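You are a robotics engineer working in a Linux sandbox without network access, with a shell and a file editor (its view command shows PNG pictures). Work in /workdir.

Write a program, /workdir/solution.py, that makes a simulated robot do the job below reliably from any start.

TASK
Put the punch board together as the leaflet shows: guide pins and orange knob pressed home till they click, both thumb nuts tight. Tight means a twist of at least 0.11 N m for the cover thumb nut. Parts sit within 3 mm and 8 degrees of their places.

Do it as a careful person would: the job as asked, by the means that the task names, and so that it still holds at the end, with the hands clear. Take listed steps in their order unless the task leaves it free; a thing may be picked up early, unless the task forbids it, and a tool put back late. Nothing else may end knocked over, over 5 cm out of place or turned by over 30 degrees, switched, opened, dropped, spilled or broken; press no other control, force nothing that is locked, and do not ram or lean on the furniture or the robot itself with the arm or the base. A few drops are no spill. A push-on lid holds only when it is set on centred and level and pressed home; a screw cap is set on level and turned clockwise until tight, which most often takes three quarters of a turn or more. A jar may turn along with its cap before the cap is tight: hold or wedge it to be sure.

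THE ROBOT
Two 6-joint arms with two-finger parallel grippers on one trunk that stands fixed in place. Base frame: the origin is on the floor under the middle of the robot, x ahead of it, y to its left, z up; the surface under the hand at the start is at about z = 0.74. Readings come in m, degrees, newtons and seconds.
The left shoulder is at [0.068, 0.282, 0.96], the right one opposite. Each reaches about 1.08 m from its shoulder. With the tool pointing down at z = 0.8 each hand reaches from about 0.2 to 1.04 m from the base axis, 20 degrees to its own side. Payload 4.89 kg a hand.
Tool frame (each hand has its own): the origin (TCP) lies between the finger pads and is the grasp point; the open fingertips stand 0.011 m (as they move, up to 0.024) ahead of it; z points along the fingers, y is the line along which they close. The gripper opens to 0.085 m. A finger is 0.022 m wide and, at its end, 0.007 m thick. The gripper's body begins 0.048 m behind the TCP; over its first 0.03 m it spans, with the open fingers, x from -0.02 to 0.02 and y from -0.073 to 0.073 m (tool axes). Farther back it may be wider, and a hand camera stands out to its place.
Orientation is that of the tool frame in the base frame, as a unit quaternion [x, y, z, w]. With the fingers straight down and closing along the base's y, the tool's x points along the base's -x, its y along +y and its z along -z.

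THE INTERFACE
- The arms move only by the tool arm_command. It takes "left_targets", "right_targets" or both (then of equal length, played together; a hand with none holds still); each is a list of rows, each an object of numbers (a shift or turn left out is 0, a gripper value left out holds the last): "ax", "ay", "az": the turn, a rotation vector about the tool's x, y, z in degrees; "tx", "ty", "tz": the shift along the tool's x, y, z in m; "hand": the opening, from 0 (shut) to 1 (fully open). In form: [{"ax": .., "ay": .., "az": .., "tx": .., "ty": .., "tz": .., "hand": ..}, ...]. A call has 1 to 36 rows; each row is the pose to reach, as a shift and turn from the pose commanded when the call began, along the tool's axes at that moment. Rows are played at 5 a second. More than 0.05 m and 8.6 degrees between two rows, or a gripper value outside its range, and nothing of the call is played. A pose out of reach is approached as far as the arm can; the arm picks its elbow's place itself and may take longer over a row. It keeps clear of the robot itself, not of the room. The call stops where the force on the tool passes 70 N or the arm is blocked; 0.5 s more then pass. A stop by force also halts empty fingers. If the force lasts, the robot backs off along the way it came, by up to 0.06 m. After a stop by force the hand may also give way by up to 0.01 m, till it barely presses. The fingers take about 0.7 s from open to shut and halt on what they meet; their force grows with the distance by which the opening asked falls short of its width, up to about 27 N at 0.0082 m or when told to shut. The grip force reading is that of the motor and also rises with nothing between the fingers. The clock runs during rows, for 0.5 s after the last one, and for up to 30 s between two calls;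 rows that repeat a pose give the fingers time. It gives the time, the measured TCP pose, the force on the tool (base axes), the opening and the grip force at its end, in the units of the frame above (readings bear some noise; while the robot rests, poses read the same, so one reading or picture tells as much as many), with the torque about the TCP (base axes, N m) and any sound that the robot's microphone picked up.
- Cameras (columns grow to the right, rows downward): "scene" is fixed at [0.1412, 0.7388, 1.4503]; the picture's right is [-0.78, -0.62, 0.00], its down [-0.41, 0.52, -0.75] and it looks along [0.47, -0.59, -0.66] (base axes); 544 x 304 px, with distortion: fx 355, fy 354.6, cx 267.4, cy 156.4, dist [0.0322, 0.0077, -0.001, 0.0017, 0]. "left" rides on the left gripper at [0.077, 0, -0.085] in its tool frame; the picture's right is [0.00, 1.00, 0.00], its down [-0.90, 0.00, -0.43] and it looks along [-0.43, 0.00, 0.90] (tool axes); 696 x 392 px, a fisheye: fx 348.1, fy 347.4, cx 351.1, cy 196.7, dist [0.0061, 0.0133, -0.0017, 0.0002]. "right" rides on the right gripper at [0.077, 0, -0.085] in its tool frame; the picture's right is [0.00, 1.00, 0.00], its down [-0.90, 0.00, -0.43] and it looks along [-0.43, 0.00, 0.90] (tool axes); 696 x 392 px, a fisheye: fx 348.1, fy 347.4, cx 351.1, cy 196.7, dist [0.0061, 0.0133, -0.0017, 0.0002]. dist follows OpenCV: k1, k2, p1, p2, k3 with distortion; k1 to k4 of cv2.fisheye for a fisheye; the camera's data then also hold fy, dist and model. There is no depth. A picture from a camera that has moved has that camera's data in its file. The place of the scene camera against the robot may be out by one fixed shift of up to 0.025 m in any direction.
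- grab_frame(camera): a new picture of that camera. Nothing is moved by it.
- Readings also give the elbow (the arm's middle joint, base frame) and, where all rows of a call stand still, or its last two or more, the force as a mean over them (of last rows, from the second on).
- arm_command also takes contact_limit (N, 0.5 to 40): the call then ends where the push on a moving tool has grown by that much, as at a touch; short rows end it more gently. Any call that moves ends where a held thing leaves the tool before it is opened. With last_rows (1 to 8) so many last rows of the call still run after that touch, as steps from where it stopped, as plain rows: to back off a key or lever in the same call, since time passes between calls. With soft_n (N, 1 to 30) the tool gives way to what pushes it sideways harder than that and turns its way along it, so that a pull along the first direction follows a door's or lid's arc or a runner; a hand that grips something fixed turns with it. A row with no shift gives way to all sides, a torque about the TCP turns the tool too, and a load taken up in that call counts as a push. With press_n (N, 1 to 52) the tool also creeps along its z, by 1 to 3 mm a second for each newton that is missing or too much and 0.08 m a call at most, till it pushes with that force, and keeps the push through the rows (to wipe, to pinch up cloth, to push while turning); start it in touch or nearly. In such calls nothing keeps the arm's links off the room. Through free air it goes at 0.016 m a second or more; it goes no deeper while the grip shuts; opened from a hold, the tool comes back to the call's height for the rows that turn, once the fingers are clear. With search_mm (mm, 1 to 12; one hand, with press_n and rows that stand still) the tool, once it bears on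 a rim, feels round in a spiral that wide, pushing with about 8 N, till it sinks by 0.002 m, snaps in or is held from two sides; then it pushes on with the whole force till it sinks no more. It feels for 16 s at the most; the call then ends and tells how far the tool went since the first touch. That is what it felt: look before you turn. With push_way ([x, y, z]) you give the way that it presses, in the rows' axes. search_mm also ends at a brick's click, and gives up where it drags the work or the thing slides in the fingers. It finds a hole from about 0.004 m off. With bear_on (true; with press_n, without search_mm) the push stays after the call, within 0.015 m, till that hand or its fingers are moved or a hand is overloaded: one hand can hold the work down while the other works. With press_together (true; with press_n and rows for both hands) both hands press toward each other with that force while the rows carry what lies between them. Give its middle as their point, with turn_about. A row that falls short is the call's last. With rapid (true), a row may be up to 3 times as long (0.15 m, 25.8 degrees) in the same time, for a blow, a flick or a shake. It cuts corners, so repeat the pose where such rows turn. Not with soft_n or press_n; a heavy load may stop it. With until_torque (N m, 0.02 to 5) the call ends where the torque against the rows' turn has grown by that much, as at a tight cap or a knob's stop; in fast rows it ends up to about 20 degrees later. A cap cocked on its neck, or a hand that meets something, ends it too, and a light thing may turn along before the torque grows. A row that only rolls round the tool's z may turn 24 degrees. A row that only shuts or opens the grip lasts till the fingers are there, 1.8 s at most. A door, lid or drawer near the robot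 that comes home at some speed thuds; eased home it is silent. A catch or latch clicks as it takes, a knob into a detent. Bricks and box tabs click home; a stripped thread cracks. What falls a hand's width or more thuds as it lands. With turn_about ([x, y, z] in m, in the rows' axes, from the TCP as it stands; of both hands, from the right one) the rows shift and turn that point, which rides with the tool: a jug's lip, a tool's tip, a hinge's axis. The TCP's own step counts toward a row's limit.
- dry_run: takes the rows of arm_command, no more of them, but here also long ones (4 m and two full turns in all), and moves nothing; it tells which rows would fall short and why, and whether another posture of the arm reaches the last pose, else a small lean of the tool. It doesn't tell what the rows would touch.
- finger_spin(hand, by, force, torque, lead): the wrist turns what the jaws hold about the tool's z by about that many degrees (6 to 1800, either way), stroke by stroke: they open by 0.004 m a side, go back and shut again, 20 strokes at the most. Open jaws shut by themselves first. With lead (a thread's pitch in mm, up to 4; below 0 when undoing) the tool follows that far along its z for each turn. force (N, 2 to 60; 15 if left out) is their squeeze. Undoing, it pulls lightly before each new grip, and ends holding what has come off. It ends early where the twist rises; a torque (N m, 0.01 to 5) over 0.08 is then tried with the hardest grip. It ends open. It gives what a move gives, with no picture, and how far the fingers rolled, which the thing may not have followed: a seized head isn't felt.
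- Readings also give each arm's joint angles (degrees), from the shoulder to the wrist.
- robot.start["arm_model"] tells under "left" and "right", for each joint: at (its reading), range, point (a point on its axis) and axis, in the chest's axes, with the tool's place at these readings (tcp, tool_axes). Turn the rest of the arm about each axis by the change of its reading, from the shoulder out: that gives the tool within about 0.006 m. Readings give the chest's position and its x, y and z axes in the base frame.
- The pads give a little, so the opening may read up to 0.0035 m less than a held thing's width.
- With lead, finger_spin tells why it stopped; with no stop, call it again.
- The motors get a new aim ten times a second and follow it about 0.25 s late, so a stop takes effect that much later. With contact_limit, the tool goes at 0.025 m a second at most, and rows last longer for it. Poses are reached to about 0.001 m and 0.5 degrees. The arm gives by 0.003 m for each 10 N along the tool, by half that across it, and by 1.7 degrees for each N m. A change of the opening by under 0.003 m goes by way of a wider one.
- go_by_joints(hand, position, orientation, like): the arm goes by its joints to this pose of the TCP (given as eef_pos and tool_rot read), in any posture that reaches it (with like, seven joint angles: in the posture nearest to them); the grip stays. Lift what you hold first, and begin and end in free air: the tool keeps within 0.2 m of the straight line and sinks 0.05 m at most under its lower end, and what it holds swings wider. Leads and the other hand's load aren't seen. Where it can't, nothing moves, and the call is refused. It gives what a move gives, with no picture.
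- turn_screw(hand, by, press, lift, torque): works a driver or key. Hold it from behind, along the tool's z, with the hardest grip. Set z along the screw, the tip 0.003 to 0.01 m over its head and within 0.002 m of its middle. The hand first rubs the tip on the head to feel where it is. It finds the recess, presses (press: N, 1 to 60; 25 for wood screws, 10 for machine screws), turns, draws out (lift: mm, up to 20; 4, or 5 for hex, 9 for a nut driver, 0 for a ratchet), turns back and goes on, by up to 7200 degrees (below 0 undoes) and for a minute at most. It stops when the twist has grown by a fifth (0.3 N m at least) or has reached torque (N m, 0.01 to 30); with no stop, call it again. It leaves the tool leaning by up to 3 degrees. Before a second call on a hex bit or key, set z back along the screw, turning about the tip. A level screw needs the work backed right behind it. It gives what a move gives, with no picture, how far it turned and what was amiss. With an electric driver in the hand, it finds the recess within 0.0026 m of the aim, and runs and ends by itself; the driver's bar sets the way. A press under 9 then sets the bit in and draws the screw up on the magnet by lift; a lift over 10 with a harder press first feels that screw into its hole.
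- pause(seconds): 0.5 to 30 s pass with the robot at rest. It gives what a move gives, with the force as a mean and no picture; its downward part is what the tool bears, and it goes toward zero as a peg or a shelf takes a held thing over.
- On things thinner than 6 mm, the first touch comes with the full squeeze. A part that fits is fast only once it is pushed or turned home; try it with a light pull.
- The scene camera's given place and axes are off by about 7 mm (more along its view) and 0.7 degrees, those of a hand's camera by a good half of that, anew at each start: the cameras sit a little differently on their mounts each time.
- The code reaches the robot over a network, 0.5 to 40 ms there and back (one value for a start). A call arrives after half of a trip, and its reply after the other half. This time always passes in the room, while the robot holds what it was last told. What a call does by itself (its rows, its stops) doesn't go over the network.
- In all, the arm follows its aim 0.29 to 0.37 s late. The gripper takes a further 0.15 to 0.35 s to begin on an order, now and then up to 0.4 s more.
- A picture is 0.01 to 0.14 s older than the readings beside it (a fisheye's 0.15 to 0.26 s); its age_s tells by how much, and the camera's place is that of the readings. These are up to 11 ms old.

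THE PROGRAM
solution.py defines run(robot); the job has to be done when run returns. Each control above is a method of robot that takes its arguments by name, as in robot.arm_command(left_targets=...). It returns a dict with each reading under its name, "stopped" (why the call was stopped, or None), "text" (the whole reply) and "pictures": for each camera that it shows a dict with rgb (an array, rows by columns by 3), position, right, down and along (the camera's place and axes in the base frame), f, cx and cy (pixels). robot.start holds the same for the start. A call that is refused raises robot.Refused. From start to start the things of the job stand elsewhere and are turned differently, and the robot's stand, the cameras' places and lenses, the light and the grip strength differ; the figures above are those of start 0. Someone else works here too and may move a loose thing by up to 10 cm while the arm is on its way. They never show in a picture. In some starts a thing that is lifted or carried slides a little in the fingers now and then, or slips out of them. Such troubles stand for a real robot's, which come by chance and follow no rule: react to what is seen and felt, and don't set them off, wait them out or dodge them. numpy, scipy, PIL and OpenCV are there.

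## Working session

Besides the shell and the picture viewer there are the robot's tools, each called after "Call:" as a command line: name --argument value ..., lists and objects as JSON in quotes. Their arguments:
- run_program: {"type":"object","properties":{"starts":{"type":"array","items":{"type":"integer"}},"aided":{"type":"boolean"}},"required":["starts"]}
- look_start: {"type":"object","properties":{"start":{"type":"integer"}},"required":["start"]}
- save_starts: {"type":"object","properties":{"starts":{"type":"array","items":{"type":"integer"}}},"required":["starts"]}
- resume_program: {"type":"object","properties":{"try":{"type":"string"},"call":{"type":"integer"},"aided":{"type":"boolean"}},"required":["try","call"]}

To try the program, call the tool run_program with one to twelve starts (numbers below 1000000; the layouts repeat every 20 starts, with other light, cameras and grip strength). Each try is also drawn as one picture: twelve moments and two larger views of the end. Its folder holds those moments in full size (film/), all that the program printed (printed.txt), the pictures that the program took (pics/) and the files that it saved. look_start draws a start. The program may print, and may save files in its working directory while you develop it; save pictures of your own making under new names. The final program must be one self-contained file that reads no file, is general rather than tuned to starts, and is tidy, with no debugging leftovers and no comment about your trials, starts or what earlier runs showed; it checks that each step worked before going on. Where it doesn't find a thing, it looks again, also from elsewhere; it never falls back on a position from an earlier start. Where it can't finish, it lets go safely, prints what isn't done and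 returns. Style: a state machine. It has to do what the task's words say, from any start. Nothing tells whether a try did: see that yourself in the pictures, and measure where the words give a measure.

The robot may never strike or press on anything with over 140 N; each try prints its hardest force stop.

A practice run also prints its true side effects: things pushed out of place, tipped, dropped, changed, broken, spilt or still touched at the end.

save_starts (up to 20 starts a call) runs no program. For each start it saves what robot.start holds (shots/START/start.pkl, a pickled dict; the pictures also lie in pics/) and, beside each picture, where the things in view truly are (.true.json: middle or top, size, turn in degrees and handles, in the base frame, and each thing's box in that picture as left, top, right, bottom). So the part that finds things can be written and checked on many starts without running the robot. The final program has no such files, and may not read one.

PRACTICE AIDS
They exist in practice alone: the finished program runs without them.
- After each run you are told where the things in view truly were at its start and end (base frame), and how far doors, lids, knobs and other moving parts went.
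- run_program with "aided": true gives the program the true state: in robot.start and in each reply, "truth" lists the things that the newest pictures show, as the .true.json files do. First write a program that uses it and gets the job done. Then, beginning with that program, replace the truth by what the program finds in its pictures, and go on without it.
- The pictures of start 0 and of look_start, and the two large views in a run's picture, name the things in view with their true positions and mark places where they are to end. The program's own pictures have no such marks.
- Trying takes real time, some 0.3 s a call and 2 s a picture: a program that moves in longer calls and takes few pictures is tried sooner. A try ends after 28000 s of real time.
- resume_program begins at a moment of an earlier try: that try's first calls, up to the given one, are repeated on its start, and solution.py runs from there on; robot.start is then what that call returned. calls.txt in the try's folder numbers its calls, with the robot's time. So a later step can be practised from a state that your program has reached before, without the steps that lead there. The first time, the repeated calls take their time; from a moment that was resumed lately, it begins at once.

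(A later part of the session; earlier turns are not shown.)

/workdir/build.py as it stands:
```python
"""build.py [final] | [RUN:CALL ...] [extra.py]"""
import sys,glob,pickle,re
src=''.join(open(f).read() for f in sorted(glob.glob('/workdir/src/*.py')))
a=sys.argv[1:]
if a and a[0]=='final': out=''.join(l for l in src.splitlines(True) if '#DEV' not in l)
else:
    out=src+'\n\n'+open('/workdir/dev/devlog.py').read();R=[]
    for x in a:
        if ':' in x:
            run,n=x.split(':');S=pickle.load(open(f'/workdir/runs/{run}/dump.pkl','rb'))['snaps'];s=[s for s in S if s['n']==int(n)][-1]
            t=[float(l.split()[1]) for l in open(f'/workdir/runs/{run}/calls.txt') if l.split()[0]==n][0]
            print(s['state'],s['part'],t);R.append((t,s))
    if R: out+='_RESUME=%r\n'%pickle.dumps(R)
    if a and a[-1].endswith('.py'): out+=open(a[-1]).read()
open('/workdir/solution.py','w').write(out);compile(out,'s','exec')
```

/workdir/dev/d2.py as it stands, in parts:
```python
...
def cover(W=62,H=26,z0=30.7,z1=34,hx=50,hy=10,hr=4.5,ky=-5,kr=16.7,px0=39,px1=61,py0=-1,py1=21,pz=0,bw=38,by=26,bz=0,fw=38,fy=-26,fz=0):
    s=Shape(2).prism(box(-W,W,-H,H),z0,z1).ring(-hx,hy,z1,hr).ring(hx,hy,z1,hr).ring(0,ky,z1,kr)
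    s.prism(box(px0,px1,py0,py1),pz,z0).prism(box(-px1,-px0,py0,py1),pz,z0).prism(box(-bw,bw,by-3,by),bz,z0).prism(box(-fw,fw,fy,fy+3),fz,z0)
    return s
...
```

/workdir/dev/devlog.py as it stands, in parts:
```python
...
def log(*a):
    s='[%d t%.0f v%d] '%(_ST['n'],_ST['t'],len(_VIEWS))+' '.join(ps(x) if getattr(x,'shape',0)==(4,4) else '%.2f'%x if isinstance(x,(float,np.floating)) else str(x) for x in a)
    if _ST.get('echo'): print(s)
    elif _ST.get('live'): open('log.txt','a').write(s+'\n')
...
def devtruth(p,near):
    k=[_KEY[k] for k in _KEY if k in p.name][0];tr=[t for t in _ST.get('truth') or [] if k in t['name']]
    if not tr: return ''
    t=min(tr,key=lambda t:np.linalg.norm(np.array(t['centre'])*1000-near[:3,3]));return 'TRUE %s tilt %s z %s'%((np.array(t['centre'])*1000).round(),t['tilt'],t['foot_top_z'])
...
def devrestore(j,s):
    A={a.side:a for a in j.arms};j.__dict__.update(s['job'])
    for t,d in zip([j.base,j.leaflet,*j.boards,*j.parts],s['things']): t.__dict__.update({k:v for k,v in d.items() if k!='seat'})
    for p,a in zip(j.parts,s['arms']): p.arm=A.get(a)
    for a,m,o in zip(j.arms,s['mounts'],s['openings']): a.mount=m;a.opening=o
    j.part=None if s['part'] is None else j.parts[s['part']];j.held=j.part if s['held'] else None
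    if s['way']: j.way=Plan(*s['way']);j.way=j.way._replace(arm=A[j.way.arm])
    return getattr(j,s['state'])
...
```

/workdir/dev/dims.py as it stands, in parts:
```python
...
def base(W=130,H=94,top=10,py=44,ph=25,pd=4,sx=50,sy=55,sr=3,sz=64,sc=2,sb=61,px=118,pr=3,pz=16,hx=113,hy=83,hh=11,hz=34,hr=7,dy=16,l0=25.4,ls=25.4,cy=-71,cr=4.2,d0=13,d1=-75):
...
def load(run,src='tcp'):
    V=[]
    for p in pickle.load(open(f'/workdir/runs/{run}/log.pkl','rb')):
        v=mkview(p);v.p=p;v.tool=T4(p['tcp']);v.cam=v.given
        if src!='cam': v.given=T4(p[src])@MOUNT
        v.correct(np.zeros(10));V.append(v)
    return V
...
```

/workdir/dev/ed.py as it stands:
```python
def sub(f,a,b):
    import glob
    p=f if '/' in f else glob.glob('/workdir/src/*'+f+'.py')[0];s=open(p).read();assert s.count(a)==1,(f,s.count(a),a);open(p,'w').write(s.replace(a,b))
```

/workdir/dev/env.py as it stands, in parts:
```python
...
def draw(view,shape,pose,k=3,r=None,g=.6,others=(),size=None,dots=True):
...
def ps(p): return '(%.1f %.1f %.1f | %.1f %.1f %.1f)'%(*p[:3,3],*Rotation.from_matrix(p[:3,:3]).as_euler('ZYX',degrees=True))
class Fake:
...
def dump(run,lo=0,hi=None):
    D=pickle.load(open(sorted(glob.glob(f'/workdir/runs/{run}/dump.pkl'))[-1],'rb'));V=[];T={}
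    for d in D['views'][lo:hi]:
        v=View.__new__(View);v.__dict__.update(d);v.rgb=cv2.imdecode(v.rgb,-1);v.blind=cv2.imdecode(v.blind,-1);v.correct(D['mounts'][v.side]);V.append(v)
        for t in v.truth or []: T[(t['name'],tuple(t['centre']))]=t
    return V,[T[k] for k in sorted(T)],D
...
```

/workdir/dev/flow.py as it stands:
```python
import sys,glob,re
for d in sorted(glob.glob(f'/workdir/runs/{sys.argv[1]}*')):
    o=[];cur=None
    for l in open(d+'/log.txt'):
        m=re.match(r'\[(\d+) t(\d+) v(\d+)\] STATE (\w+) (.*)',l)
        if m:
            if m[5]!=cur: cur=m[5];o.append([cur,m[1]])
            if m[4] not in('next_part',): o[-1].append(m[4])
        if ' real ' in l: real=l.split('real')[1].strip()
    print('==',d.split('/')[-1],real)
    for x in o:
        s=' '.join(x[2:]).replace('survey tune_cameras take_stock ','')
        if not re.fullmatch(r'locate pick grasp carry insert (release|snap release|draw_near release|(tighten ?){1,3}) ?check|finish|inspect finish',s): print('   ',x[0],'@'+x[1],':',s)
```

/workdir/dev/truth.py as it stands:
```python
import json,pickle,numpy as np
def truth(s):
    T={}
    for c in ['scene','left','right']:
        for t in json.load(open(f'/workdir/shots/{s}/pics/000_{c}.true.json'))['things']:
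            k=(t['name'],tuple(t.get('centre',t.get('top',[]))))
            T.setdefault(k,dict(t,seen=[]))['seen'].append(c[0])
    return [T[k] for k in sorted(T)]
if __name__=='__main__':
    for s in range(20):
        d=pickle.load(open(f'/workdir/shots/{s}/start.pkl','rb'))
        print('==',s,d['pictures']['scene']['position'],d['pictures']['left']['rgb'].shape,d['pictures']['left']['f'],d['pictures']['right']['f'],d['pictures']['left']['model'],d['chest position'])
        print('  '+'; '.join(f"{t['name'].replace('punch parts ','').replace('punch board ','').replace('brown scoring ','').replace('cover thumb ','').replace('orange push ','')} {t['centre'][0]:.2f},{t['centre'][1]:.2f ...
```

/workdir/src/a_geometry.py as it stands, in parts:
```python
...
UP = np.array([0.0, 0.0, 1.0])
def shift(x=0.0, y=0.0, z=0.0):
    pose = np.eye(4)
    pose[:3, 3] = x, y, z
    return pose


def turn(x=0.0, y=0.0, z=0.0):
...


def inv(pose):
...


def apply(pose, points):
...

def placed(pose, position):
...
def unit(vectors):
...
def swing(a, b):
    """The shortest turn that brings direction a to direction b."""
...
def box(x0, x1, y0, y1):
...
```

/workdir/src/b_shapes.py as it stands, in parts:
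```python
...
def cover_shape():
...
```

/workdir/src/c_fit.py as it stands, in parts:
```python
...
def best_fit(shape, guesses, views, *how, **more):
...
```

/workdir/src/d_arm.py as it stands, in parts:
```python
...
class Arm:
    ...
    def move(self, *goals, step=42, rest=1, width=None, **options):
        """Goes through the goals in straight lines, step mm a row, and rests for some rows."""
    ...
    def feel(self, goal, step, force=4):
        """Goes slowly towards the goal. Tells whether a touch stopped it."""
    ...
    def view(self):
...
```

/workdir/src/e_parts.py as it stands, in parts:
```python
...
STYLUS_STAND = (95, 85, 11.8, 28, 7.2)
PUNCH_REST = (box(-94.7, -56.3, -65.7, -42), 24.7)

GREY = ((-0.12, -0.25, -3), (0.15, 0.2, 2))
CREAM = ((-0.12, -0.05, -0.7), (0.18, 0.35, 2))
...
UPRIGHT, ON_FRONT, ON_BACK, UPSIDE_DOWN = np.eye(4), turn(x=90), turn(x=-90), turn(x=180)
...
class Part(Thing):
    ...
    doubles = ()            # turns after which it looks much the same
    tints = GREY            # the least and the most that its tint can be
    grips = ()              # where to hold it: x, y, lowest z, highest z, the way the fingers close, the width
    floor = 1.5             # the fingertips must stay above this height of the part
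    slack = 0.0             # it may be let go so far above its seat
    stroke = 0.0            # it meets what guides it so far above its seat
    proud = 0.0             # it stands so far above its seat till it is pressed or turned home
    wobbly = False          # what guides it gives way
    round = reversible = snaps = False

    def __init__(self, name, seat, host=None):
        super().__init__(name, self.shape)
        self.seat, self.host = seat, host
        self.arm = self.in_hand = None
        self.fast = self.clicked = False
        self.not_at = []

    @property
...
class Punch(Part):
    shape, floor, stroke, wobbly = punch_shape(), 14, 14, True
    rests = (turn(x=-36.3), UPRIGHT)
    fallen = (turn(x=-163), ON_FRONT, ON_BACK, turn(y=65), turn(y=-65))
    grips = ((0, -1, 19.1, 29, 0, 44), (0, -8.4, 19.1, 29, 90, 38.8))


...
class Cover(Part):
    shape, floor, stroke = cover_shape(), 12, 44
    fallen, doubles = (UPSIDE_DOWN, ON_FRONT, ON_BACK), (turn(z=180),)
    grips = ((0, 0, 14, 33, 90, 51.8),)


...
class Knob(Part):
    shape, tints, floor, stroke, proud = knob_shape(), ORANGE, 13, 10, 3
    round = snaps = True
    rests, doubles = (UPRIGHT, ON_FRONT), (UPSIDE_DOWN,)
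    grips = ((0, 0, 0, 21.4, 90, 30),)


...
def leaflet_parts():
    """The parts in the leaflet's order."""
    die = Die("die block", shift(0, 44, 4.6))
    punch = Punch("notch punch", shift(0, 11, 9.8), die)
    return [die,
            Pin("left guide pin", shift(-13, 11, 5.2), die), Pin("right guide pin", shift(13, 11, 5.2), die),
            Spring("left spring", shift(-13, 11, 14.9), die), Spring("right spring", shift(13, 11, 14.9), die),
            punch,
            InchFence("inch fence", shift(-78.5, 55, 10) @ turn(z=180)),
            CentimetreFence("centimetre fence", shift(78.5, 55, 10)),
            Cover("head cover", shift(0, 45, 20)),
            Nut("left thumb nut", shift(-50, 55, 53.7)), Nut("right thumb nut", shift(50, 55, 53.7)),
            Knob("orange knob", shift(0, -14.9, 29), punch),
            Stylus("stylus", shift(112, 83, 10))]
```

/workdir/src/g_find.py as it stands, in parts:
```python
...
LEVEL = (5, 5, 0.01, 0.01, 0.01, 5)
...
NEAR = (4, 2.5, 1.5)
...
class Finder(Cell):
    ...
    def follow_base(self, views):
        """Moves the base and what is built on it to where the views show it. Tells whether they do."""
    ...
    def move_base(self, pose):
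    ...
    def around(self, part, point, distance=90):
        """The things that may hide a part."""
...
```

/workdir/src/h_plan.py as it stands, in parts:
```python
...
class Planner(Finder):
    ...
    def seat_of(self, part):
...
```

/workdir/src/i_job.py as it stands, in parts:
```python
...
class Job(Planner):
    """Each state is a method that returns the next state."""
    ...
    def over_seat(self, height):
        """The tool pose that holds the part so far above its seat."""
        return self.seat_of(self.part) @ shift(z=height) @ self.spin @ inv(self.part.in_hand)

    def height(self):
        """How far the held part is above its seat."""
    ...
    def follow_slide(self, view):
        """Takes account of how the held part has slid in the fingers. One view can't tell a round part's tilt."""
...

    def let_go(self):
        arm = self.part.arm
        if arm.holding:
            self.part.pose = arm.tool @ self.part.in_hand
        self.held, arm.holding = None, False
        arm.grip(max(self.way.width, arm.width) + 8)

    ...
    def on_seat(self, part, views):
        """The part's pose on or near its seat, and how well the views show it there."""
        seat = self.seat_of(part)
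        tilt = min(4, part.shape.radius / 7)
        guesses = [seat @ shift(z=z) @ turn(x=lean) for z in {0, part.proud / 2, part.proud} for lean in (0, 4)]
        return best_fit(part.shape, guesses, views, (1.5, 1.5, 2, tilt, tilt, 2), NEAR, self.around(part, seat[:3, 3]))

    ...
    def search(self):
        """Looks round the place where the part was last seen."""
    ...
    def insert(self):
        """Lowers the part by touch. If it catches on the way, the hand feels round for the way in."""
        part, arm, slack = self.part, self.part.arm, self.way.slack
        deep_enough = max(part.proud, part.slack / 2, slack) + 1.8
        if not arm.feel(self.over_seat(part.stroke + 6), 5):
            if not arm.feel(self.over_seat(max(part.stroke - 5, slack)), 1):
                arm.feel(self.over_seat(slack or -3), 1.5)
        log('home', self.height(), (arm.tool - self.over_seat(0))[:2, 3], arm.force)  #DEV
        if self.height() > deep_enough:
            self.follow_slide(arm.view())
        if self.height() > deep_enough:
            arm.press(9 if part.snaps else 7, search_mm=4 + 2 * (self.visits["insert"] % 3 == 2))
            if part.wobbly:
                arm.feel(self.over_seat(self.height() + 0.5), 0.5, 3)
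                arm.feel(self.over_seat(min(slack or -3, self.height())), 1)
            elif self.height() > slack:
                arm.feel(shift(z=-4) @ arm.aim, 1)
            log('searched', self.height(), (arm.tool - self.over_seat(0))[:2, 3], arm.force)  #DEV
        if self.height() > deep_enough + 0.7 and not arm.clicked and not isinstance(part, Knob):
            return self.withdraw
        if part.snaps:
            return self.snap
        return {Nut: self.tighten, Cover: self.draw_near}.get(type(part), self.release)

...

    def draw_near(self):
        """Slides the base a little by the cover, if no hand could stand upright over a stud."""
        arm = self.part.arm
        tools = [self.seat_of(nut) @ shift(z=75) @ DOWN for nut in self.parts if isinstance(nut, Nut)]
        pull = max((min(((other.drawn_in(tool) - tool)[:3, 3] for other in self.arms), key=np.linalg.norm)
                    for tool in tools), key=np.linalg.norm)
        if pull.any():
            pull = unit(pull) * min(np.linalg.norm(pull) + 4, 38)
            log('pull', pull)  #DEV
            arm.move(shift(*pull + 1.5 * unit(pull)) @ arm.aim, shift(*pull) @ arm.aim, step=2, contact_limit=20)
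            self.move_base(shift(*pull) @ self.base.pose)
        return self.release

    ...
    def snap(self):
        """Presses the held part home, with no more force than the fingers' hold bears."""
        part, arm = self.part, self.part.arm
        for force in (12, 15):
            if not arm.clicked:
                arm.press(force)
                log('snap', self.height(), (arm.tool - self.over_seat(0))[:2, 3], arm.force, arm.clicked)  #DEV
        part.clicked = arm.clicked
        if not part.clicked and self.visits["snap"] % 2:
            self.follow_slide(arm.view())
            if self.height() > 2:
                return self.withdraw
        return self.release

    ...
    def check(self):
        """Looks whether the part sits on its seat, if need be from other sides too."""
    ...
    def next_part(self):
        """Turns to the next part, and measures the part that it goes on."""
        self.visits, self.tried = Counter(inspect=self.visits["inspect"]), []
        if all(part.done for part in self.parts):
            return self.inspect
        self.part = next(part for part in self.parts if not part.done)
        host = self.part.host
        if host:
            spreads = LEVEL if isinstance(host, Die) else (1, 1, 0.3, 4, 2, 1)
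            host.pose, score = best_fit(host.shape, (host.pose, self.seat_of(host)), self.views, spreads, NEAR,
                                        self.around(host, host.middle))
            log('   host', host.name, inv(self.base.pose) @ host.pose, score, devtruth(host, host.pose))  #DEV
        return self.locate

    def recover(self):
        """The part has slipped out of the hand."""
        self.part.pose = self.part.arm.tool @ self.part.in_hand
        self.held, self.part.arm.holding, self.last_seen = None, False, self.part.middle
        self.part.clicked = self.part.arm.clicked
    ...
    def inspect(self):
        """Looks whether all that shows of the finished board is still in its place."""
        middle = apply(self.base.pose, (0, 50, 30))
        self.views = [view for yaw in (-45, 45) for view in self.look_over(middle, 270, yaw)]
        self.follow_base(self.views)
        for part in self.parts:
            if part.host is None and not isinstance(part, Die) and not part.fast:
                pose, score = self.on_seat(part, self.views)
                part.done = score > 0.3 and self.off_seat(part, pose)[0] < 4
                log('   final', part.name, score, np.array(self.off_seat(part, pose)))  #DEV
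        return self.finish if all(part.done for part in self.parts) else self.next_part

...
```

```bash
cd /workdir && sed -n '/STATE locate stylus/,$p' runs/015_start76/log.txt | grep -v "rec \|route\|STATE\|base\|final" | cut -d']' -f2- | cut -c1-190; echo; sed -n '/STATE locate left spring/,/STATE pick left spring/p' runs/015_start76/log.txt | cut -c1-170 | grep -v " rec .* 0\.[0-3][0-9] "; grep "found.*spring" runs/015_start76/log.txt | head -2; for d in runs/015_start*; do sed -n '/STATE insert stylus/,$p' $d/log.txt | grep "home\|searched" | cut -d']' -f2- | tr '\n' ';'; echo; done; cat > tmp/t1.py <<'E'
exec(open('dev/env.py').read())
run='015_start72'
D=pickle.load(open(f'runs/{run}/dump.pkl','rb'));a=[s for s in D['snaps'] if s['part']==5 and s['state']=='check'][0];del D
V,T,D=dump(run,a['v'],a['v']+4);j=Job(Fake(41));devrestore(j,dict(a,state='search'));p=j.parts[5];j.follow_base(V)
pose,s=j.on_seat(p,V);print(ps(inv(j.base.pose)@pose),s,ps(j.base.pose));print([(t['name'],t['centre'],t['yaw'],t['tilt']) for t in T if any(k in t['name'] for k in('notch','base','die','spring'))])
ims=[draw(v,p.shape,pose,size=300,r=60,others=j.around(p,p.middle))[:298,:298] for v in V]
cv2.imwrite('tmp/a.png',np.hstack(ims)[...,::-1])
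E
python3 tmp/t1.py; sed -n '/STATE insert notch/,/STATE search notch/p' runs/015_start72/log.txt | head -12 | cut -c1-170
```

```text
 located (779.8 -430.0 746.1 | -90.0 -0.1 -0.0) [ 779.85 -429.9   798.55] True TRUE [ 780. -430.  800.] tilt 0 z [0.746, 0.853]
 plan True 0.33 right hold (0.0 -0.0 72.3 | -0.0 0.0 180.0) pick (779.9 -429.8 818.4 | 161.9 0.0 -179.9) put (731.8 -166.3 822.3 | -165.3 0.0 -180.0) 26 0
 hover (779.9 -429.8 746.0 | -90.0 -0.1 0.0) 0.64 0.21
 down (0.6 -0.0 0.4 | -0.1 -0.2 -0.1) [ 0.2 -0.3  0. ]
 gripped 12.00 [ 0.06 -0.1   0.01]
 slide False [ 0.   -0.12 -0.  ] [-0.  0.  0.] 0.37 w 12.00 expect [ 732.81 -166.2   836.25] TRUE [ 728. -167.  827.] tilt 0 z [0.774, 0.881]
 home 31.80 [ 0.58 -0.28] [-0.1  0.4 -0.2]
 slide False [ 0.   -0.13  0.  ] [-0. -0.  0.] 0.38 w 12.00 expect [ 732.91 -166.1   834.25] TRUE [ 728. -167.  826.] tilt 0 z [0.772, 0.879]
    pressed 7 [ 732.8 -166.4  851. ] [0.11 0.73 6.79] False
 searched 29.00 [ 0.78 -0.58] [ 0.4 -1.   1.3]
 slide False [ 0.   -0.09  0.  ] [ 0. -0.  0.] 0.37 w 12.00 expect [ 732.12 -165.74  836.45] TRUE [ 728. -167.  830.] tilt 1 z [0.777, 0.884]
 home 29.39 [-0.37  1.08] [0.4 0.  0.5]
 slide True [-0.01  0.25  8.  ] [-0.  0. -0.] 0.43 w 12.00 expect [ 731.32 -165.94  831.85] TRUE [ 727. -167.  826.] tilt 1 z [0.772, 0.879]
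    pressed 7 [ 727.7 -171.8  848.9] [-0.08  1.37  6.69] False
 searched 18.69 [-4.23 -5.28] [-0.8  0.4 -0.3]
 slide False [ 0.  -0.1  0. ] [-0. -0.  0.] 0.63 w 12.00 expect [ 731.46 -167.09  836.25] TRUE [ 729. -168.  841.] tilt 1 z [0.787, 0.894]
 home -2.61 [ 0.89 -0.49] [ 1.3  0.3 -0.2]
    seat stylus (111.5 81.6 9.8 | -0.0 0.3 -0.5) 0.70 [ 0.88 -0.17  0.63] False TRUE [ 732. -167.  804.] tilt 0 z [0.75, 0.857]
 real 1873.12 cpu 157.72

[175 t350 v63] STATE locate left spring
[179 t357 v65]    rec left spring (667.9 207.4 747.6 | -2.0 -5.3 4.1) 0.47 [-0.   0.  -0.7] 2.00 0 0
[179 t357 v65]    flat (667.5 206.9 745.7 | -54.2 -0.0 0.0) 0.44 True
[183 t366 v67]    flat (667.5 206.9 745.7 | 54.6 -0.0 -0.0) 0.25 True
[183 t366 v67] STATE search left spring
[195 t384 v73] found left spring (633.3 269.9 746.8 | -9.1 -3.7 7.2) 0.70
[195 t384 v73] STATE locate left spring
[199 t392 v75]    flat (632.5 269.2 745.7 | -36.3 -0.0 0.0) 0.65 True
[203 t401 v77]    flat (632.7 269.1 745.7 | -138.7 0.0 0.0) 0.59 True
[203 t401 v77] located (632.7 269.1 745.7 | -138.7 0.0 0.0) [632.69 269.07 752.61] True TRUE [633. 269. 753.] tilt 0 z [0.746, 0.76]
[203 t401 v77] STATE pick left spring
[71 t123 v34] found left spring (666.2 207.7 745.8 | -0.6 5.4 3.7) 0.74
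[71 t123 v34] found right spring (819.1 257.8 746.9 | -7.1 -5.5 -1.7) 0.66

 home 1.31 [0.48 0.08] [-0.9  0.3  0.7];
 home 3.55 [ 0.07 -0.24] [ 0.  -0.4  0.5];
 home 2.72 [-0.29 -0.49] [-0.4  0.1 -0.4];
 home 3.50 [ 0.08 -0.11] [0.4 0.8 0.2];
 home 31.80 [ 0.58 -0.28] [-0.1  0.4 -0.2]; searched 29.00 [ 0.78 -0.58] [ 0.4 -1.   1.3]; home 29.39 [-0.37  1.08] [0.4 0.  0.5]; searched 18.69 [-4.23 -5.28] [-0.8  0.4 -0.3]; home -2.61 [ 0.89 -0.49] [ 1.3  0.3 -0.2];

 home 1.84 [ 0.1  -0.36] [-0.9  0.   0.4];
(-1.3 54.7 14.2 | 1.4 1.8 1.0) 0.42825773189269656 (664.8 -68.9 739.8 | -86.2 0.0 0.0)
[('coil spring', [0.718, -0.054, 0.767], -152.0, 0), ('coil spring', [0.72, -0.079, 0.767], 17.0, 0), ('die block', [0.709, -0.066, 0.752], -86.0, 0), ('notch punch', [0.711, -0.068, 0.773], -86.0, 4), ('punch board base', [0.665, -0.069, 0.772], -86.0, 0)]
[220 t466 v74] STATE insert notch punch
[223 t472 v74] home 3.64 [-0.44 -0.14] [-0.5 -0.2 -1.4]
[224 t472 v75] slide False [-0.41 -0.01  0.64] [ 0.2   0.2  -0.22] 0.75 w 44.00 expect [713.02 -67.54 775.6 ] TRUE [714. -67. 775.] tilt 0 z [0.757, 0.793]
[225 t490 v75]    pressed 7 [713.4 -68.  792.5] [-0.27 -0.37  5.44] False
[228 t494 v75] searched 1.24 [-3.24 -1.34] [-0.2  0.6  0.2]
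[228 t494 v75] STATE release notch punch
[231 t499 v75] STATE check notch punch
[235 t504 v77] base (664.8 -68.9 739.8 | -86.3 0.0 0.0) 0.85
[235 t504 v77]    seat notch punch (-1.3 54.8 14.2 | 0.9 0.8 1.4) 0.42 [ 1.2  -0.38  1.78] False TRUE [711. -68. 773.] tilt 4 z [0.754, 0.792]
[239 t511 v79] base (664.8 -68.9 739.8 | -86.2 0.0 0.0) 0.86
[239 t511 v79]    seat notch punch (-1.3 54.7 14.2 | 1.3 1.7 0.9) 0.43 [ 0.93 -0.39  2.27] False TRUE [711. -68. 773.] tilt 4 z [0.754, 0.792]
[239 t511 v79] STATE search notch punch
```

View /workdir/tmp/a.png

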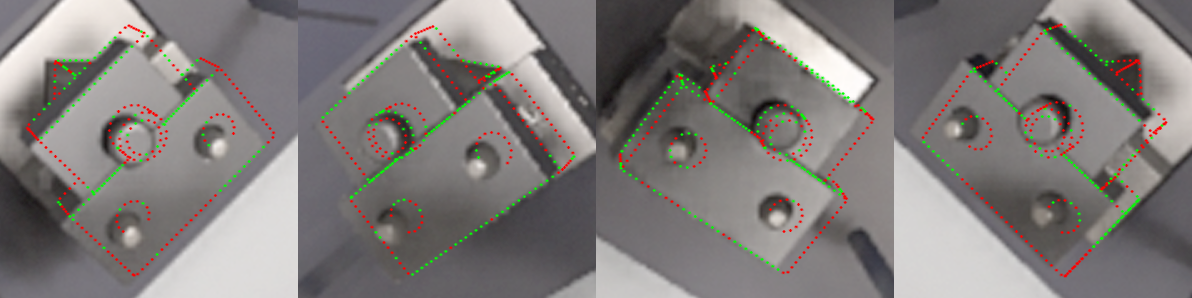

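```bash
cd /workdir && cat dev/slides.py | head -20; python3 dev/slides.py 015 | cut -c1-170 | grep -v knob | head -40; for d in runs/015_start*; do sed -n '/STATE insert notch/,/STATE release notch/p' $d/log.txt | grep "home\|searched" | cut -d']' -f2- | tr '\n' ';'; echo; done; grep "^#225 " runs/015_start72/replies.txt | cut -c200-
```

```text
import sys,glob,pickle,numpy as np
np.set_printoptions(suppress=True,precision=1)
K={'die':'die b','spring':'spring','notch':'notch','inch':'inch f','centim':'centim','head':'head','thumb':'thumb','knob':'knob','pin':'guide','stylus':'stylus'}
N=['die','pin','pin','spring','spring','notch','inch','centim','head','thumb','thumb','knob','stylus']
tot=0
for d in sorted(glob.glob(f'/workdir/runs/{sys.argv[1]}*/dump.pkl')):
    D=pickle.load(open(d,'rb'));S=D['snaps'];V=D['views']
    for a,b in zip(S,S[1:]):
        if a['state']=='pick' and b['state'] in('carry','lay_down') and b['v']<len(V) and V[b['v']]['state']==b['state']:
            o=[];tot+=1
            for v in V[b['v']-1],V[b['v']]:
                T=[t for t in v['truth'] if K[N[a['part']]] in t['name']];R=v['tool']
                t=min(T,key=lambda t:np.linalg.norm(np.array(t['centre'])*1000-R[:3,3]));o.append(((np.array(t['centre'])*1000-R[:3,3])@R[:3,:3],t['tilt'],np.degrees(np.arccos(-R[2,2])),v['width']))
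            if np.linalg.norm(o[1][0]-o[0][0])>1.3 or 1<o[1][1]<178: print(d.split('/')[-2],N[a['part']],b['v'],o[1][0]-o[0][0],'tilt',o[0][1],o[1][1],'lean %.0f %.0f'%(o[0][2],o[1][2]),'w %.1f %.1f'%(o[0][3],o[1][3]))
    last={}
    for v in V:
        for t in v['truth'] or []:
            if not any(k in t['name'] for k in('spring','guide','thumb')):
                c=np.array(t['centre'])*1000
                if t['name'] in last and np.linalg.norm(c-last[t['name']])>12 and c[2]<775 and abs(c[2]-last[t['name']][2])<8 and v['state'] in('pick','locate','survey','tune_cameras') or t['name'] in last and 'board' in t['name'] and np.linalg.norm(c-last[t['name']])>6: print('   MOVED',d.split('/')[-2],t['name'],v['n'],v['state'],last[t['name']],c)
   MOVED 015_start60 punch board base 40 check [680. -31. 772.] [673. -31. 772.]
0
 home 0.82 [-0.52  0.28] [-0.3 -0.2  0.6];
 home 4.04 [ 0.26 -0.37] [-0.6  0.4 -1.1]; searched 0.64 [-2.94 -1.57] [2.  1.3 0.5];
 home 1.28 [-0.03  0.38] [ 0.  -0.3 -0.3];
 home 1.28 [-0.21  0.56] [-0.5 -0.1  0.6];
 home 3.64 [-0.44 -0.14] [-0.5 -0.2 -1.4]; searched 1.24 [-3.24 -1.34] [-0.2  0.6  0.2]; home 15.16 [ 0.54 -0.4 ] [-0.3 -0.5  0.2]; searched 1.16 [ 0.44 -0.2 ] [0.6 1.  0.5];
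 home 1.11 [-0.29 -0.08] [ 0.1 -0.5  0.4];
 home 1.41 [0.65 0.5 ] [ 0.  -0.4  0.4];
 home 1.67 [-0.28  0.28] [ 0.2 -0.5  0.4];
 0.04] | left_width: 0.044 | left_grip_force: 35.3 | the left tool went since the first touch: [-0.0036, -0.0012, -0.0001]
```

```bash
cd /workdir && cat > dev/slides.py <<'E'
import sys,glob,re,numpy as np
n=0
for d in sorted(glob.glob(f'/workdir/runs/{sys.argv[1]}*')):
    k=0
    for l in open(d+'/log.txt'):
        m=re.search(r'STATE (\w+) (.*)',l)
        if m: st,part=m[1],m[2]
        m=re.search(r'v(\d+)\] slide (\w+) \[(.*?)\] \[(.*?)\] (\S+) w \S+ expect \[(.*?)\] TRUE \[(.*?)\] tilt (\d+)',l)
        if m:
            n+=1;f=lambda s:np.array(s.split(),float);e=f(m[7])-f(m[6])-[0,0,1.3*(part=='stylus')];t=min(int(m[8]),180-int(m[8]))
            if (m[2]=='True' or np.linalg.norm(e)>1.7 or t>3) and k<8: k+=1;print(d.split('start')[1],st,part,'v'+m[1],m[2],f(m[3]).round(1),f(m[4]).round(),m[5],'err',e.round(1),'tilt',t)
print(n)
E
python3 dev/slides.py 015 | grep -v knob; cat > dev/homes.py <<'E'
import sys,glob,re,collections
R=collections.defaultdict(list)
for d in sorted(glob.glob(f'/workdir/runs/{sys.argv[1]}*')):
    for l in open(d+'/log.txt'):
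        m=re.search(r'STATE (\w+) (.*)',l)
        if m: part=m[2].split()[-1]
        m=re.search(r'\] (home|searched) (\S+) \[\s*(\S+)\s+(\S+)\s*\]',l)
        if m: R[part].append('%.0f'%float(m[2]) if m[1]=='home' else '>%.0f(%.0f,%.0f)#%s'%(*map(float,m.groups()[1:]),d.split('start')[1]))
for k,v in R.items(): print(k,' '.join(v).replace(' >','>')[:330])
E
python3 dev/homes.py 015
```

```text
62 carry stylus v139 True [-0.   0.2 -1.5] [ 0. -0.  0.] 0.61 err [ 0.1 -0.4 -0.5] tilt 0
64 carry inch fence v83 True [0.2 0.  2.7] [0. 2. 0.] 0.88 err [-0.5  0.1 -2.5] tilt 2
64 carry head cover v97 True [0.  0.  7.4] [-0. -0. -0.] 0.74 err [-0.2 -0.2 -7.7] tilt 0
64 carry stylus v122 True [-0.   0.1 -3.5] [-0. -0.  0.] 0.64 err [-0.2 -0.2  0.3] tilt 1
70 carry stylus v125 True [ 0. -0. -3.] [-0.  0. -0.] 0.72 err [-0.2  0.4 -0.2] tilt 0
72 carry die block v39 True [0.2 0.1 3.8] [0. 0. 0.] 0.82 err [ 0.4 -0.5 -4.1] tilt 0
72 carry stylus v184 True [-0.   0.5 -3.5] [ 0. -0. -0.] 0.69 err [ 0.7 -0.4  0.3] tilt 0
76 carry inch fence v103 True [-0.1  0.   3.4] [-0. -2. -0.] 0.85 err [-0.3 -0.2 -3.8] tilt 3
76 carry centimetre fence v112 True [-0.  -0.   1.3] [ 0. -1. -0.] 0.87 err [-0.3 -0.3 -1.4] tilt 1
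76 carry stylus v145 False [ 0.  -0.1 -0. ] [-0.  0.  0.] 0.37 err [ -4.8  -0.8 -10.6] tilt 0
76 insert stylus v146 False [ 0.  -0.1  0. ] [-0. -0.  0.] 0.38 err [-4.9 -0.9 -9.6] tilt 0
76 carry stylus v147 False [ 0.  -0.1  0. ] [ 0. -0.  0.] 0.37 err [-4.1 -1.3 -7.8] tilt 1
76 insert stylus v148 True [-0.   0.2  8. ] [-0.  0. -0.] 0.43 err [-4.3 -1.1 -7.2] tilt 1
76 carry stylus v149 False [ 0.  -0.1  0. ] [-0. -0.  0.] 0.63 err [-2.5 -0.9  3.4] tilt 1
77 carry right spring v70 True [ 0.  -0.3  1.5] [-0.  0. -0.] 0.61 err [1.1 0.1 1.1] tilt 0
78 carry left spring v61 True [ 0.   0.2 -1.5] [ 0. -0.  0.] 0.62 err [-0.4  0.5  0.7] tilt 1
78 carry right thumb nut v117 True [0.  0.2 2.5] [-0.  0. -0.] 0.58 err [-0.5 -0.1 -2.8] tilt 0
78 carry stylus v135 True [-0.3  0.1 -2. ] [-0. -0.  0.] 0.75 err [-0.2  0.6 -0.3] tilt 0
172
block 5>0(-7,1)#60 1 1 1 1 1 5>-1(0,1)#77 0
pin 8>-0(-0,-0)#60 3 4 6 4 3 3 6 3 3 4 6 3 5 3 3
spring 0 0 -0 0 -0 0 -0 -0 0 0 0 0 0 -1 1 0
punch 1 4>1(-3,-2)#62 1 1 4>1(-3,-1)#72 15>1(0,-0)#72 1 1 2
fence 0 -0 -0 0 1 -0 -0 -0 0 -0 1 0 0 0 0 0
cover 0 1 0 1 1 0 0 -0
nut 8>6(-1,0)#60 6 6 6 6 6 6 6 6 6 6 7 6 6 6 7
knob 12>7(2,0)#60 12>6(2,-0)#60 12>7(1,-1)#60 12>6(2,0)#60 14>11(2,2)#60 12>6(2,0)#60 12>11(1,-2)#60 11>9(1,-2)#60 2 12>1(1,-0)#64 1 3 4 13>10(3,-7)#77 14>12(-2,-2)#77 13>7(-3,4)#77 9>3(-6,3)#77 13>5(-7,3)#77 13>7(-3,2)#77 13>6(1,4)#77 12>6(-4,3)#77 13>5(-8,3)#77 13>5(-2,3)#77 12>4(4,-1)#78 9>4(3,-4)#78
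stylus 1 4 3 4 32>29(1,-1)#76 29>19(-4,-5)#76 -3 2
```

```bash
cd /workdir && cat > tmp/e.py <<'E'
exec(open('dev/ed.py').read())
sub('parts','''    round = snaps = True
    rests, doubles = (UPRIGHT, ON_FRONT), (UPSIDE_DOWN,)
    grips = ((0, 0, 0, 21.4''','''    round = snaps = wobbly = True
    rests, doubles = (UPRIGHT, ON_FRONT), (UPSIDE_DOWN,)
    grips = ((0, 0, 0, 21.4''')
sub('parts','''    punch = Punch("notch punch", shift(0, 11, 9.8), die)
''','''    cover = Cover("head cover", shift(0, 45, 20))
''')
sub('parts','''            punch,
''','''            Punch("notch punch", shift(0, 11, 9.8), die),
''')
sub('parts','''            Cover("head cover", shift(0, 45, 20)),
''','''            cover,
''')
sub('parts','Knob("orange knob", shift(0, -14.9, 29), punch)','Knob("orange knob", shift(*HOLE), cover)')
sub('parts','''PUNCH_REST = (box(-94.7, -56.3, -65.7, -42), 24.7)
''','''PUNCH_REST = (box(-94.7, -56.3, -65.7, -42), 24.7)
HOLE, STEM = (0, -4.9, 23.6), (0, -14.9, 35.5)
''')
sub('job','''    def let_go(self):
''','''    def centre(self):
        """Brings the held part back over the middle of its seat, so that it neither binds nor leans."""
        self.follow_base([self.part.arm.view()])
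        self.part.arm.feel(self.over_seat(self.height() + 0.3), 0.5, 3)

    def let_go(self):
''')
sub('job','''        guesses = [seat @ shift(z=z) @ turn(x=lean) for z in {0, part.proud / 2, part.proud} for lean in (0, 4)]
''','''        guesses = [seat @ shift(x, y, z) @ turn(x=lean) for z in {0, part.proud / 2, part.proud} for lean in (0, 4)
                   for x, y in ((0, 0), (1.5, 0), (-1.5, 0), (0, 1.5), (0, -1.5))]
''')
sub('job','''        if self.height() > deep_enough:
            self.follow_slide(arm.view())
        if self.height() > deep_enough:
''','''        if self.height() > deep_enough:
            self.follow_slide(arm.view())
            arm.feel(self.over_seat(min(slack or -3, self.height())), 1, 6)
            log('again', self.height(), (arm.tool - self.over_seat(0))[:2, 3], arm.force)  #DEV
        if self.height() > deep_enough:
''')
sub('job','''                arm.feel(self.over_seat(self.height() + 0.5), 0.5, 3)
''','''                self.centre()
''')
sub('job','''        if self.height() > deep_enough + 0.7 and not arm.clicked and not isinstance(part, Knob):
''','''        if self.height() > deep_enough + (3 if isinstance(part, Knob) else 0.7) and not arm.clicked:
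''')
sub('job','Cover: self.draw_near}','Cover: self.settle}')
sub('job','''    def draw_near(self):
        """Slides the base a little by the cover, if no hand could stand upright over a stud."""
''','''    def settle(self):
        """Slides the cover forward against the studs, since the punch's stem hangs forward of its hole.

        If no hand could stand upright over a stud, the base is first drawn a little nearer by the cover.
        """
''')
sub('job','''            arm.move(shift(*pull + 1.5 * unit(pull)) @ arm.aim, shift(*pull) @ arm.aim, step=2, contact_limit=20)
            self.move_base(shift(*pull) @ self.base.pose)
''','''            arm.feel(shift(*pull + 2 * unit(pull)) @ arm.aim, 2, 20)
            self.move_base(shift(*pull) @ self.base.pose)
            self.centre()
        arm.feel(shift(*-2.2 * self.base.pose[:3, 1]) @ arm.aim, 0.5, 8)
''')
sub('job','''        part.clicked = arm.clicked
        if not part.clicked and''','''        part.clicked = arm.clicked
        if part.clicked and part.wobbly:
            self.centre()
        if not part.clicked and''')
sub('job','''        host = self.part.host
        if host:
            spreads = LEVEL if isinstance(host, Die) else (1, 1, 0.3, 4, 2, 1)
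            host.pose, score = best_fit(host.shape, (host.pose, self.seat_of(host)), self.views, spreads, NEAR,
                                        self.around(host, host.middle))
            log('   host', host.name, inv(self.base.pose) @ host.pose, score, devtruth(host, host.pose))  #DEV
''','''        host = self.part.host
        if host:
            level = placed(swing(host.pose[:3, 2], UP) @ host.pose, (*host.pose[:2, 3], self.seat_of(host)[2, 3]))
            host.pose = best_fit(host.shape, (level, self.seat_of(host)), self.views, LEVEL, NEAR,
                                 self.around(host, host.middle))[0]
            log('   host', host.name, inv(self.base.pose) @ host.pose, devtruth(host, host.pose))  #DEV
        if isinstance(self.part, Knob):
            punch = next(part for part in self.parts if isinstance(part, Punch))
            stem = apply(inv(host.pose) @ self.on_seat(punch, self.views)[0], STEM)
            self.part.seat[:2, 3] = (stem + HOLE)[:2] / 2
            log('   stem', stem - HOLE)  #DEV
''')
sub('job','"""Turns to the next part, and measures the part that it goes on."""','"""Turns to the next part, and measures what it goes on. The knob must meet both the hole and the stem."""')
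sub('dev/flow.py','draw_near release|(tighten ?){1,3}) ?check|','settle release|(tighten ?){1,3}) ?check( inspect finish)?|')
sub('dev/homes.py',"(home|searched)","(home|again|searched)")
sub('dev/homes.py',"if m[1]=='home' else","if m[1]=='home' else '>%.0f'%float(m[2]) if m[1]=='again' else")
E
python3 tmp/e.py; cat > tmp/t1.py <<'E'
exec(open('dev/env.py').read());_ST['echo']=1
for run in sorted(glob.glob('runs/015*')):
    run=run[5:];D=pickle.load(open(f'runs/{run}/dump.pkl','rb'));a=[s for s in D['snaps'] if s['part']==10 and s['state']=='next_part'][0];b=[s for s in D['snaps'] if s['part']==5 and s['state']=='check'][0];del D
    V,T,D=dump(run,a['v']-2,a['v']);j=Job(Fake(41));devrestore(j,a);j.views=V;j.parts[11].host=j.parts[8];j.next_part()
    V,T,D=dump(run,b['v'],b['v']+2);j=Job(Fake(41));devrestore(j,b);p=j.parts[5];_ST['echo']=0;j.follow_base(V);_ST['echo']=1;pose,s=j.on_seat(p,V);print(run,ps(inv(j.base.pose)@pose),round(s,2))
E
python3 tmp/t1.py
```

```text
[0 t0 v0]    host head cover (0.4 46.3 20.0 | -0.6 -0.0 -0.0) 
[0 t0 v0]    stem [-1.31 -3.45  5.81]
015_start60 (-0.1 55.3 14.9 | -0.6 -1.5 3.3) 0.73
[0 t0 v0]    host head cover (0.0 45.3 20.0 | 0.2 -0.0 -0.0) 
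[0 t0 v0]    stem [-1.2  -1.35  5.76]
015_start62 (-2.6 55.8 14.5 | -0.5 1.9 1.5) 0.74
[0 t0 v0]    host head cover (-0.2 46.1 20.0 | -0.1 -0.0 -0.0) 
[0 t0 v0]    stem [-0.62 -2.79  6.25]
015_start64 (-0.0 55.3 14.4 | -0.9 -1.4 1.9) 0.74
[0 t0 v0]    host head cover (0.0 45.4 20.0 | 0.1 0.0 -0.0) 
[0 t0 v0]    stem [ 0.05 -1.36  6.08]
015_start70 (0.2 55.9 15.2 | -0.2 -0.5 2.8) 0.72
[0 t0 v0]    host head cover (-0.1 45.3 20.0 | -0.2 -0.0 -0.0) 
[0 t0 v0]    stem [ 0.04 -1.14  5.07]
015_start72 (3.0 55.7 14.9 | 0.2 -0.5 3.3) 0.7
[0 t0 v0]    host head cover (-0.3 45.1 20.0 | -0.6 0.0 -0.0) 
[0 t0 v0]    stem [ 1.34 -1.41  5.81]
015_start76 (1.5 56.3 14.8 | -0.6 -1.4 2.7) 0.73
[0 t0 v0]    host head cover (-1.0 46.1 20.0 | 0.2 -0.0 0.0) 
[0 t0 v0]    stem [ 2.06 -2.93  5.33]
015_start77 (0.9 55.9 14.6 | -0.1 0.6 1.6) 0.72
[0 t0 v0]    host head cover (0.5 45.3 20.0 | -0.4 -0.0 0.0) 
[0 t0 v0]    stem [-1.12 -1.49  5.49]
015_start78 (0.1 56.1 15.2 | -0.4 -0.7 2.8) 0.72
```

```bash
cd /workdir && cat > tmp/e.py <<'E'
exec(open('dev/ed.py').read())
sub('parts','''    cover = Cover("head cover", shift(0, 45, 20))
''','')
sub('parts','''            cover,
''','''            Cover("head cover", shift(0, 45, 20)),
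''')
sub('parts','Knob("orange knob", shift(*HOLE), cover)','Knob("orange knob", shift(0, 40.1, 43.6))')
sub('parts','''HOLE, STEM = (0, -4.9, 23.6), (0, -14.9, 35.5)
''','')
sub('parts','''    round = reversible = snaps = False
''','''    knob_at = None          # where it meets the knob
    round = reversible = snaps = False
''')
sub('parts','''        self.not_at = []
''','''        self.not_at, self.aside = [], (0, 0)
''')
sub('parts','''    rests = (turn(x=-36.3), UPRIGHT)
''','''    rests, knob_at = (turn(x=-36.3), UPRIGHT), (0, -14.9, 35.5)
''')
sub('parts','''    shape, floor, stroke = cover_shape(), 12, 44
''','''    shape, floor, stroke, knob_at = cover_shape(), 12, 44, (0, -4.9, 33.3)
''')
sub('job','''            level = placed(swing(host.pose[:3, 2], UP) @ host.pose, (*host.pose[:2, 3], self.seat_of(host)[2, 3]))
            host.pose = best_fit(host.shape, (level, self.seat_of(host)), self.views, LEVEL, NEAR,
                                 self.around(host, host.middle))[0]
''','''            guesses = (self.on_seat(host, self.views)[0], self.seat_of(host))
            host.pose = best_fit(host.shape, guesses, self.views, LEVEL, NEAR, self.around(host, host.middle))[0]
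''')
sub('job','''            punch = next(part for part in self.parts if isinstance(part, Punch))
            stem = apply(inv(host.pose) @ self.on_seat(punch, self.views)[0], STEM)
            self.part.seat[:2, 3] = (stem + HOLE)[:2] / 2
            log('   stem', stem - HOLE)  #DEV
''','''            ends = [apply(self.on_seat(part, self.views)[0], part.knob_at) for part in self.parts if part.knob_at]
            self.part.aside = apply(inv(self.seat_of(self.part)), ends).mean(0)[:2]
            log('   stem, hole', *apply(inv(self.seat_of(self.part)), ends))  #DEV
''')
sub('job','self.seat_of(self.part) @ shift(z=height) @ self.spin','self.seat_of(self.part) @ shift(*self.part.aside, height) @ self.spin')
sub('job','''        if part.clicked and part.wobbly:
''','''        if part.clicked and part.wobbly:
            part.aside = (0, 0)
''')
sub('job','''            if part.host is None and not isinstance(part, Die) and not part.fast:''','''            if isinstance(part, (Fence, Cover, Stylus)):''')
E
python3 tmp/e.py; python3 build.py; cat dev/dry.py | head -50
```

```text
"""Runs the state machine on a kinematic stand-in, without vision."""
exec(open('dev/env.py').read());cv2.setNumThreads(1)
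W=pickle.load(open('tmp/worlds.pkl','rb'))
devnote=devview=lambda *a:None
devtruth=lambda *a:''
class Bot:
    class Refused(Exception): pass
    def __init__(s,n):
        s.start=Fake(n).start;s.T={};s.w={};s.t=0;s.job=None;s.low=[];s.hi=[]
        for a in('left','right'): s.T[a]=Arm(s,a).tool;s.w[a]=85
    def reply(s,text='',stopped=None):
        r=dict(text=text,stopped=stopped)
        for a in s.T: r.update({a+'_eef_pos':s.T[a][:3,3]/1000,a+'_tool_rot':Rotation.from_matrix(s.T[a][:3,:3]).as_quat(),a+'_width':s.w[a]/1000,a+'_force':[0,0,0]})
        return r
    def arm_command(s,left_targets=None,right_targets=None,**o):
        a='left' if left_targets else 'right';T0=s.T[a];j=s.job;arm=j.arms[a=='right'];rows=left_targets or right_targets;assert len(rows)<=36
        for r in rows:
            T=T0@nudge([r['tx']*1000,r['ty']*1000,r['tz']*1000,r['ax'],r['ay'],r['az']]);d,an=gap(T,s.T[a]);assert d<50 and an<8.6,(d,an);s.T[a]=T;s.t+=.2
            if 'hand' in r: s.w[a]=r['hand']*85 or (j.way.width if s.state=='grasp' else 0)
            if d>2 and not o: s.low.append((round(j.clearances(arm,T,s.w[a],j.part).min(),1),s.state,j.part.name))
            if arm.holding and not o and d>5: K=apply(T@j.part.in_hand,j.part.shape.skin);s.hi.append(K[:,2].min()-TABLE)
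        s.t+=.5;return s.reply('heard: snap' if 'press_n' in o else '')
    def finger_spin(s,**k): return s.reply(stopped='torque asked for')
class V:
    def __init__(s,arm): s.tool=arm.tool
Arm.view=lambda a:V(a)
fit=lambda shape,pose,*a,**k:(pose,.9)
Job.mask_known=lambda s,v,*b:v;Job.measure=lambda s,p,v:(p.pose,.9,True);Job.follow_base=lambda s,v:True;Job.on_seat=lambda s,p,v:(s.seat_of(p),.9)
Job.follow_slide=lambda s,v:None
_ld=Job.lay_down
def lay_down(s): r=_ld(s);s.part.pose=s.way.target;return r
Job.lay_down=lay_down
def world(s):
    b=Bot(s);j=b.job=Job(b)
    for t in [j.base,j.leaflet,*j.boards,*j.parts]: t.pose=W[s][t.name]
    for p in j.parts:
        if isinstance(p,Spring): p.pose=shift(*p.middle[:2],j.terrain(p).under(p.middle))
    return b,j
if __name__=='__main__':
  for s in (SETS[int(sys.argv[1])::2] if len(sys.argv)<3 else map(int,sys.argv[2:])):
    b,j=world(s);t0=time.time();o=[];st=j.locate
    while st:
        b.state=st.__name__
        try: st=j.enter(st)
        except Stuck as e: o.append('STUCK '+j.part.name+str(e));break
        if b.state=='grasp': q=j.way;o.append('%s:%s%.0f/%.0f(%.0f)%s'%(j.part.name.split()[-1][:3],q.arm.side[0],angle((q.source@q.hold)[:3,2],-UP),angle((q.target@q.hold)[:3,2],-UP),q.cost,'>'*(j.spin is None)))
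    print(s,'cpu',round(time.time()-t0),'t',round(b.t),' '.join(x for x in o if '0/0(' not in x[5:9] or '>' in x),sorted(b.low)[0],'h',np.percentile(b.hi,[25,50,75,100]).round(),flush=True)
```

```bash
cd /workdir && sed -i 's/shift(\*-2.2 \* self.base.pose/shift(*-1.7 * self.base.pose/' src/i_job.py && python3 build.py && (python3 dev/dry.py 0 17 & python3 dev/dry.py 0 0; wait) && rm -rf runs/010_* runs/011_* runs/012_*
```

```text
0 cpu 22 t 619 blo:r1/0(1) pin:l1/0(1) pin:l1/0(1) fen:l1/0(1) fen:r4/0(1) cov:r3/0(1) nut:r2/0(1) nut:r2/0(1) (np.float64(-2.4), 'carry', 'stylus') h [11. 17. 39. 76.]
17 cpu 30 t 700 blo:l9/0(1) pun:r28/9(2) fen:l22/22(3) fen:l4/4(2) cov:r13/15(1)> cov:r4/4(1) nut:r2/0(1) nut:r7/4(1)> kno:r4/4(1) sty:r30/30(3) (np.float64(-2.4), 'carry', 'stylus') h [17. 17. 29. 76.]
```

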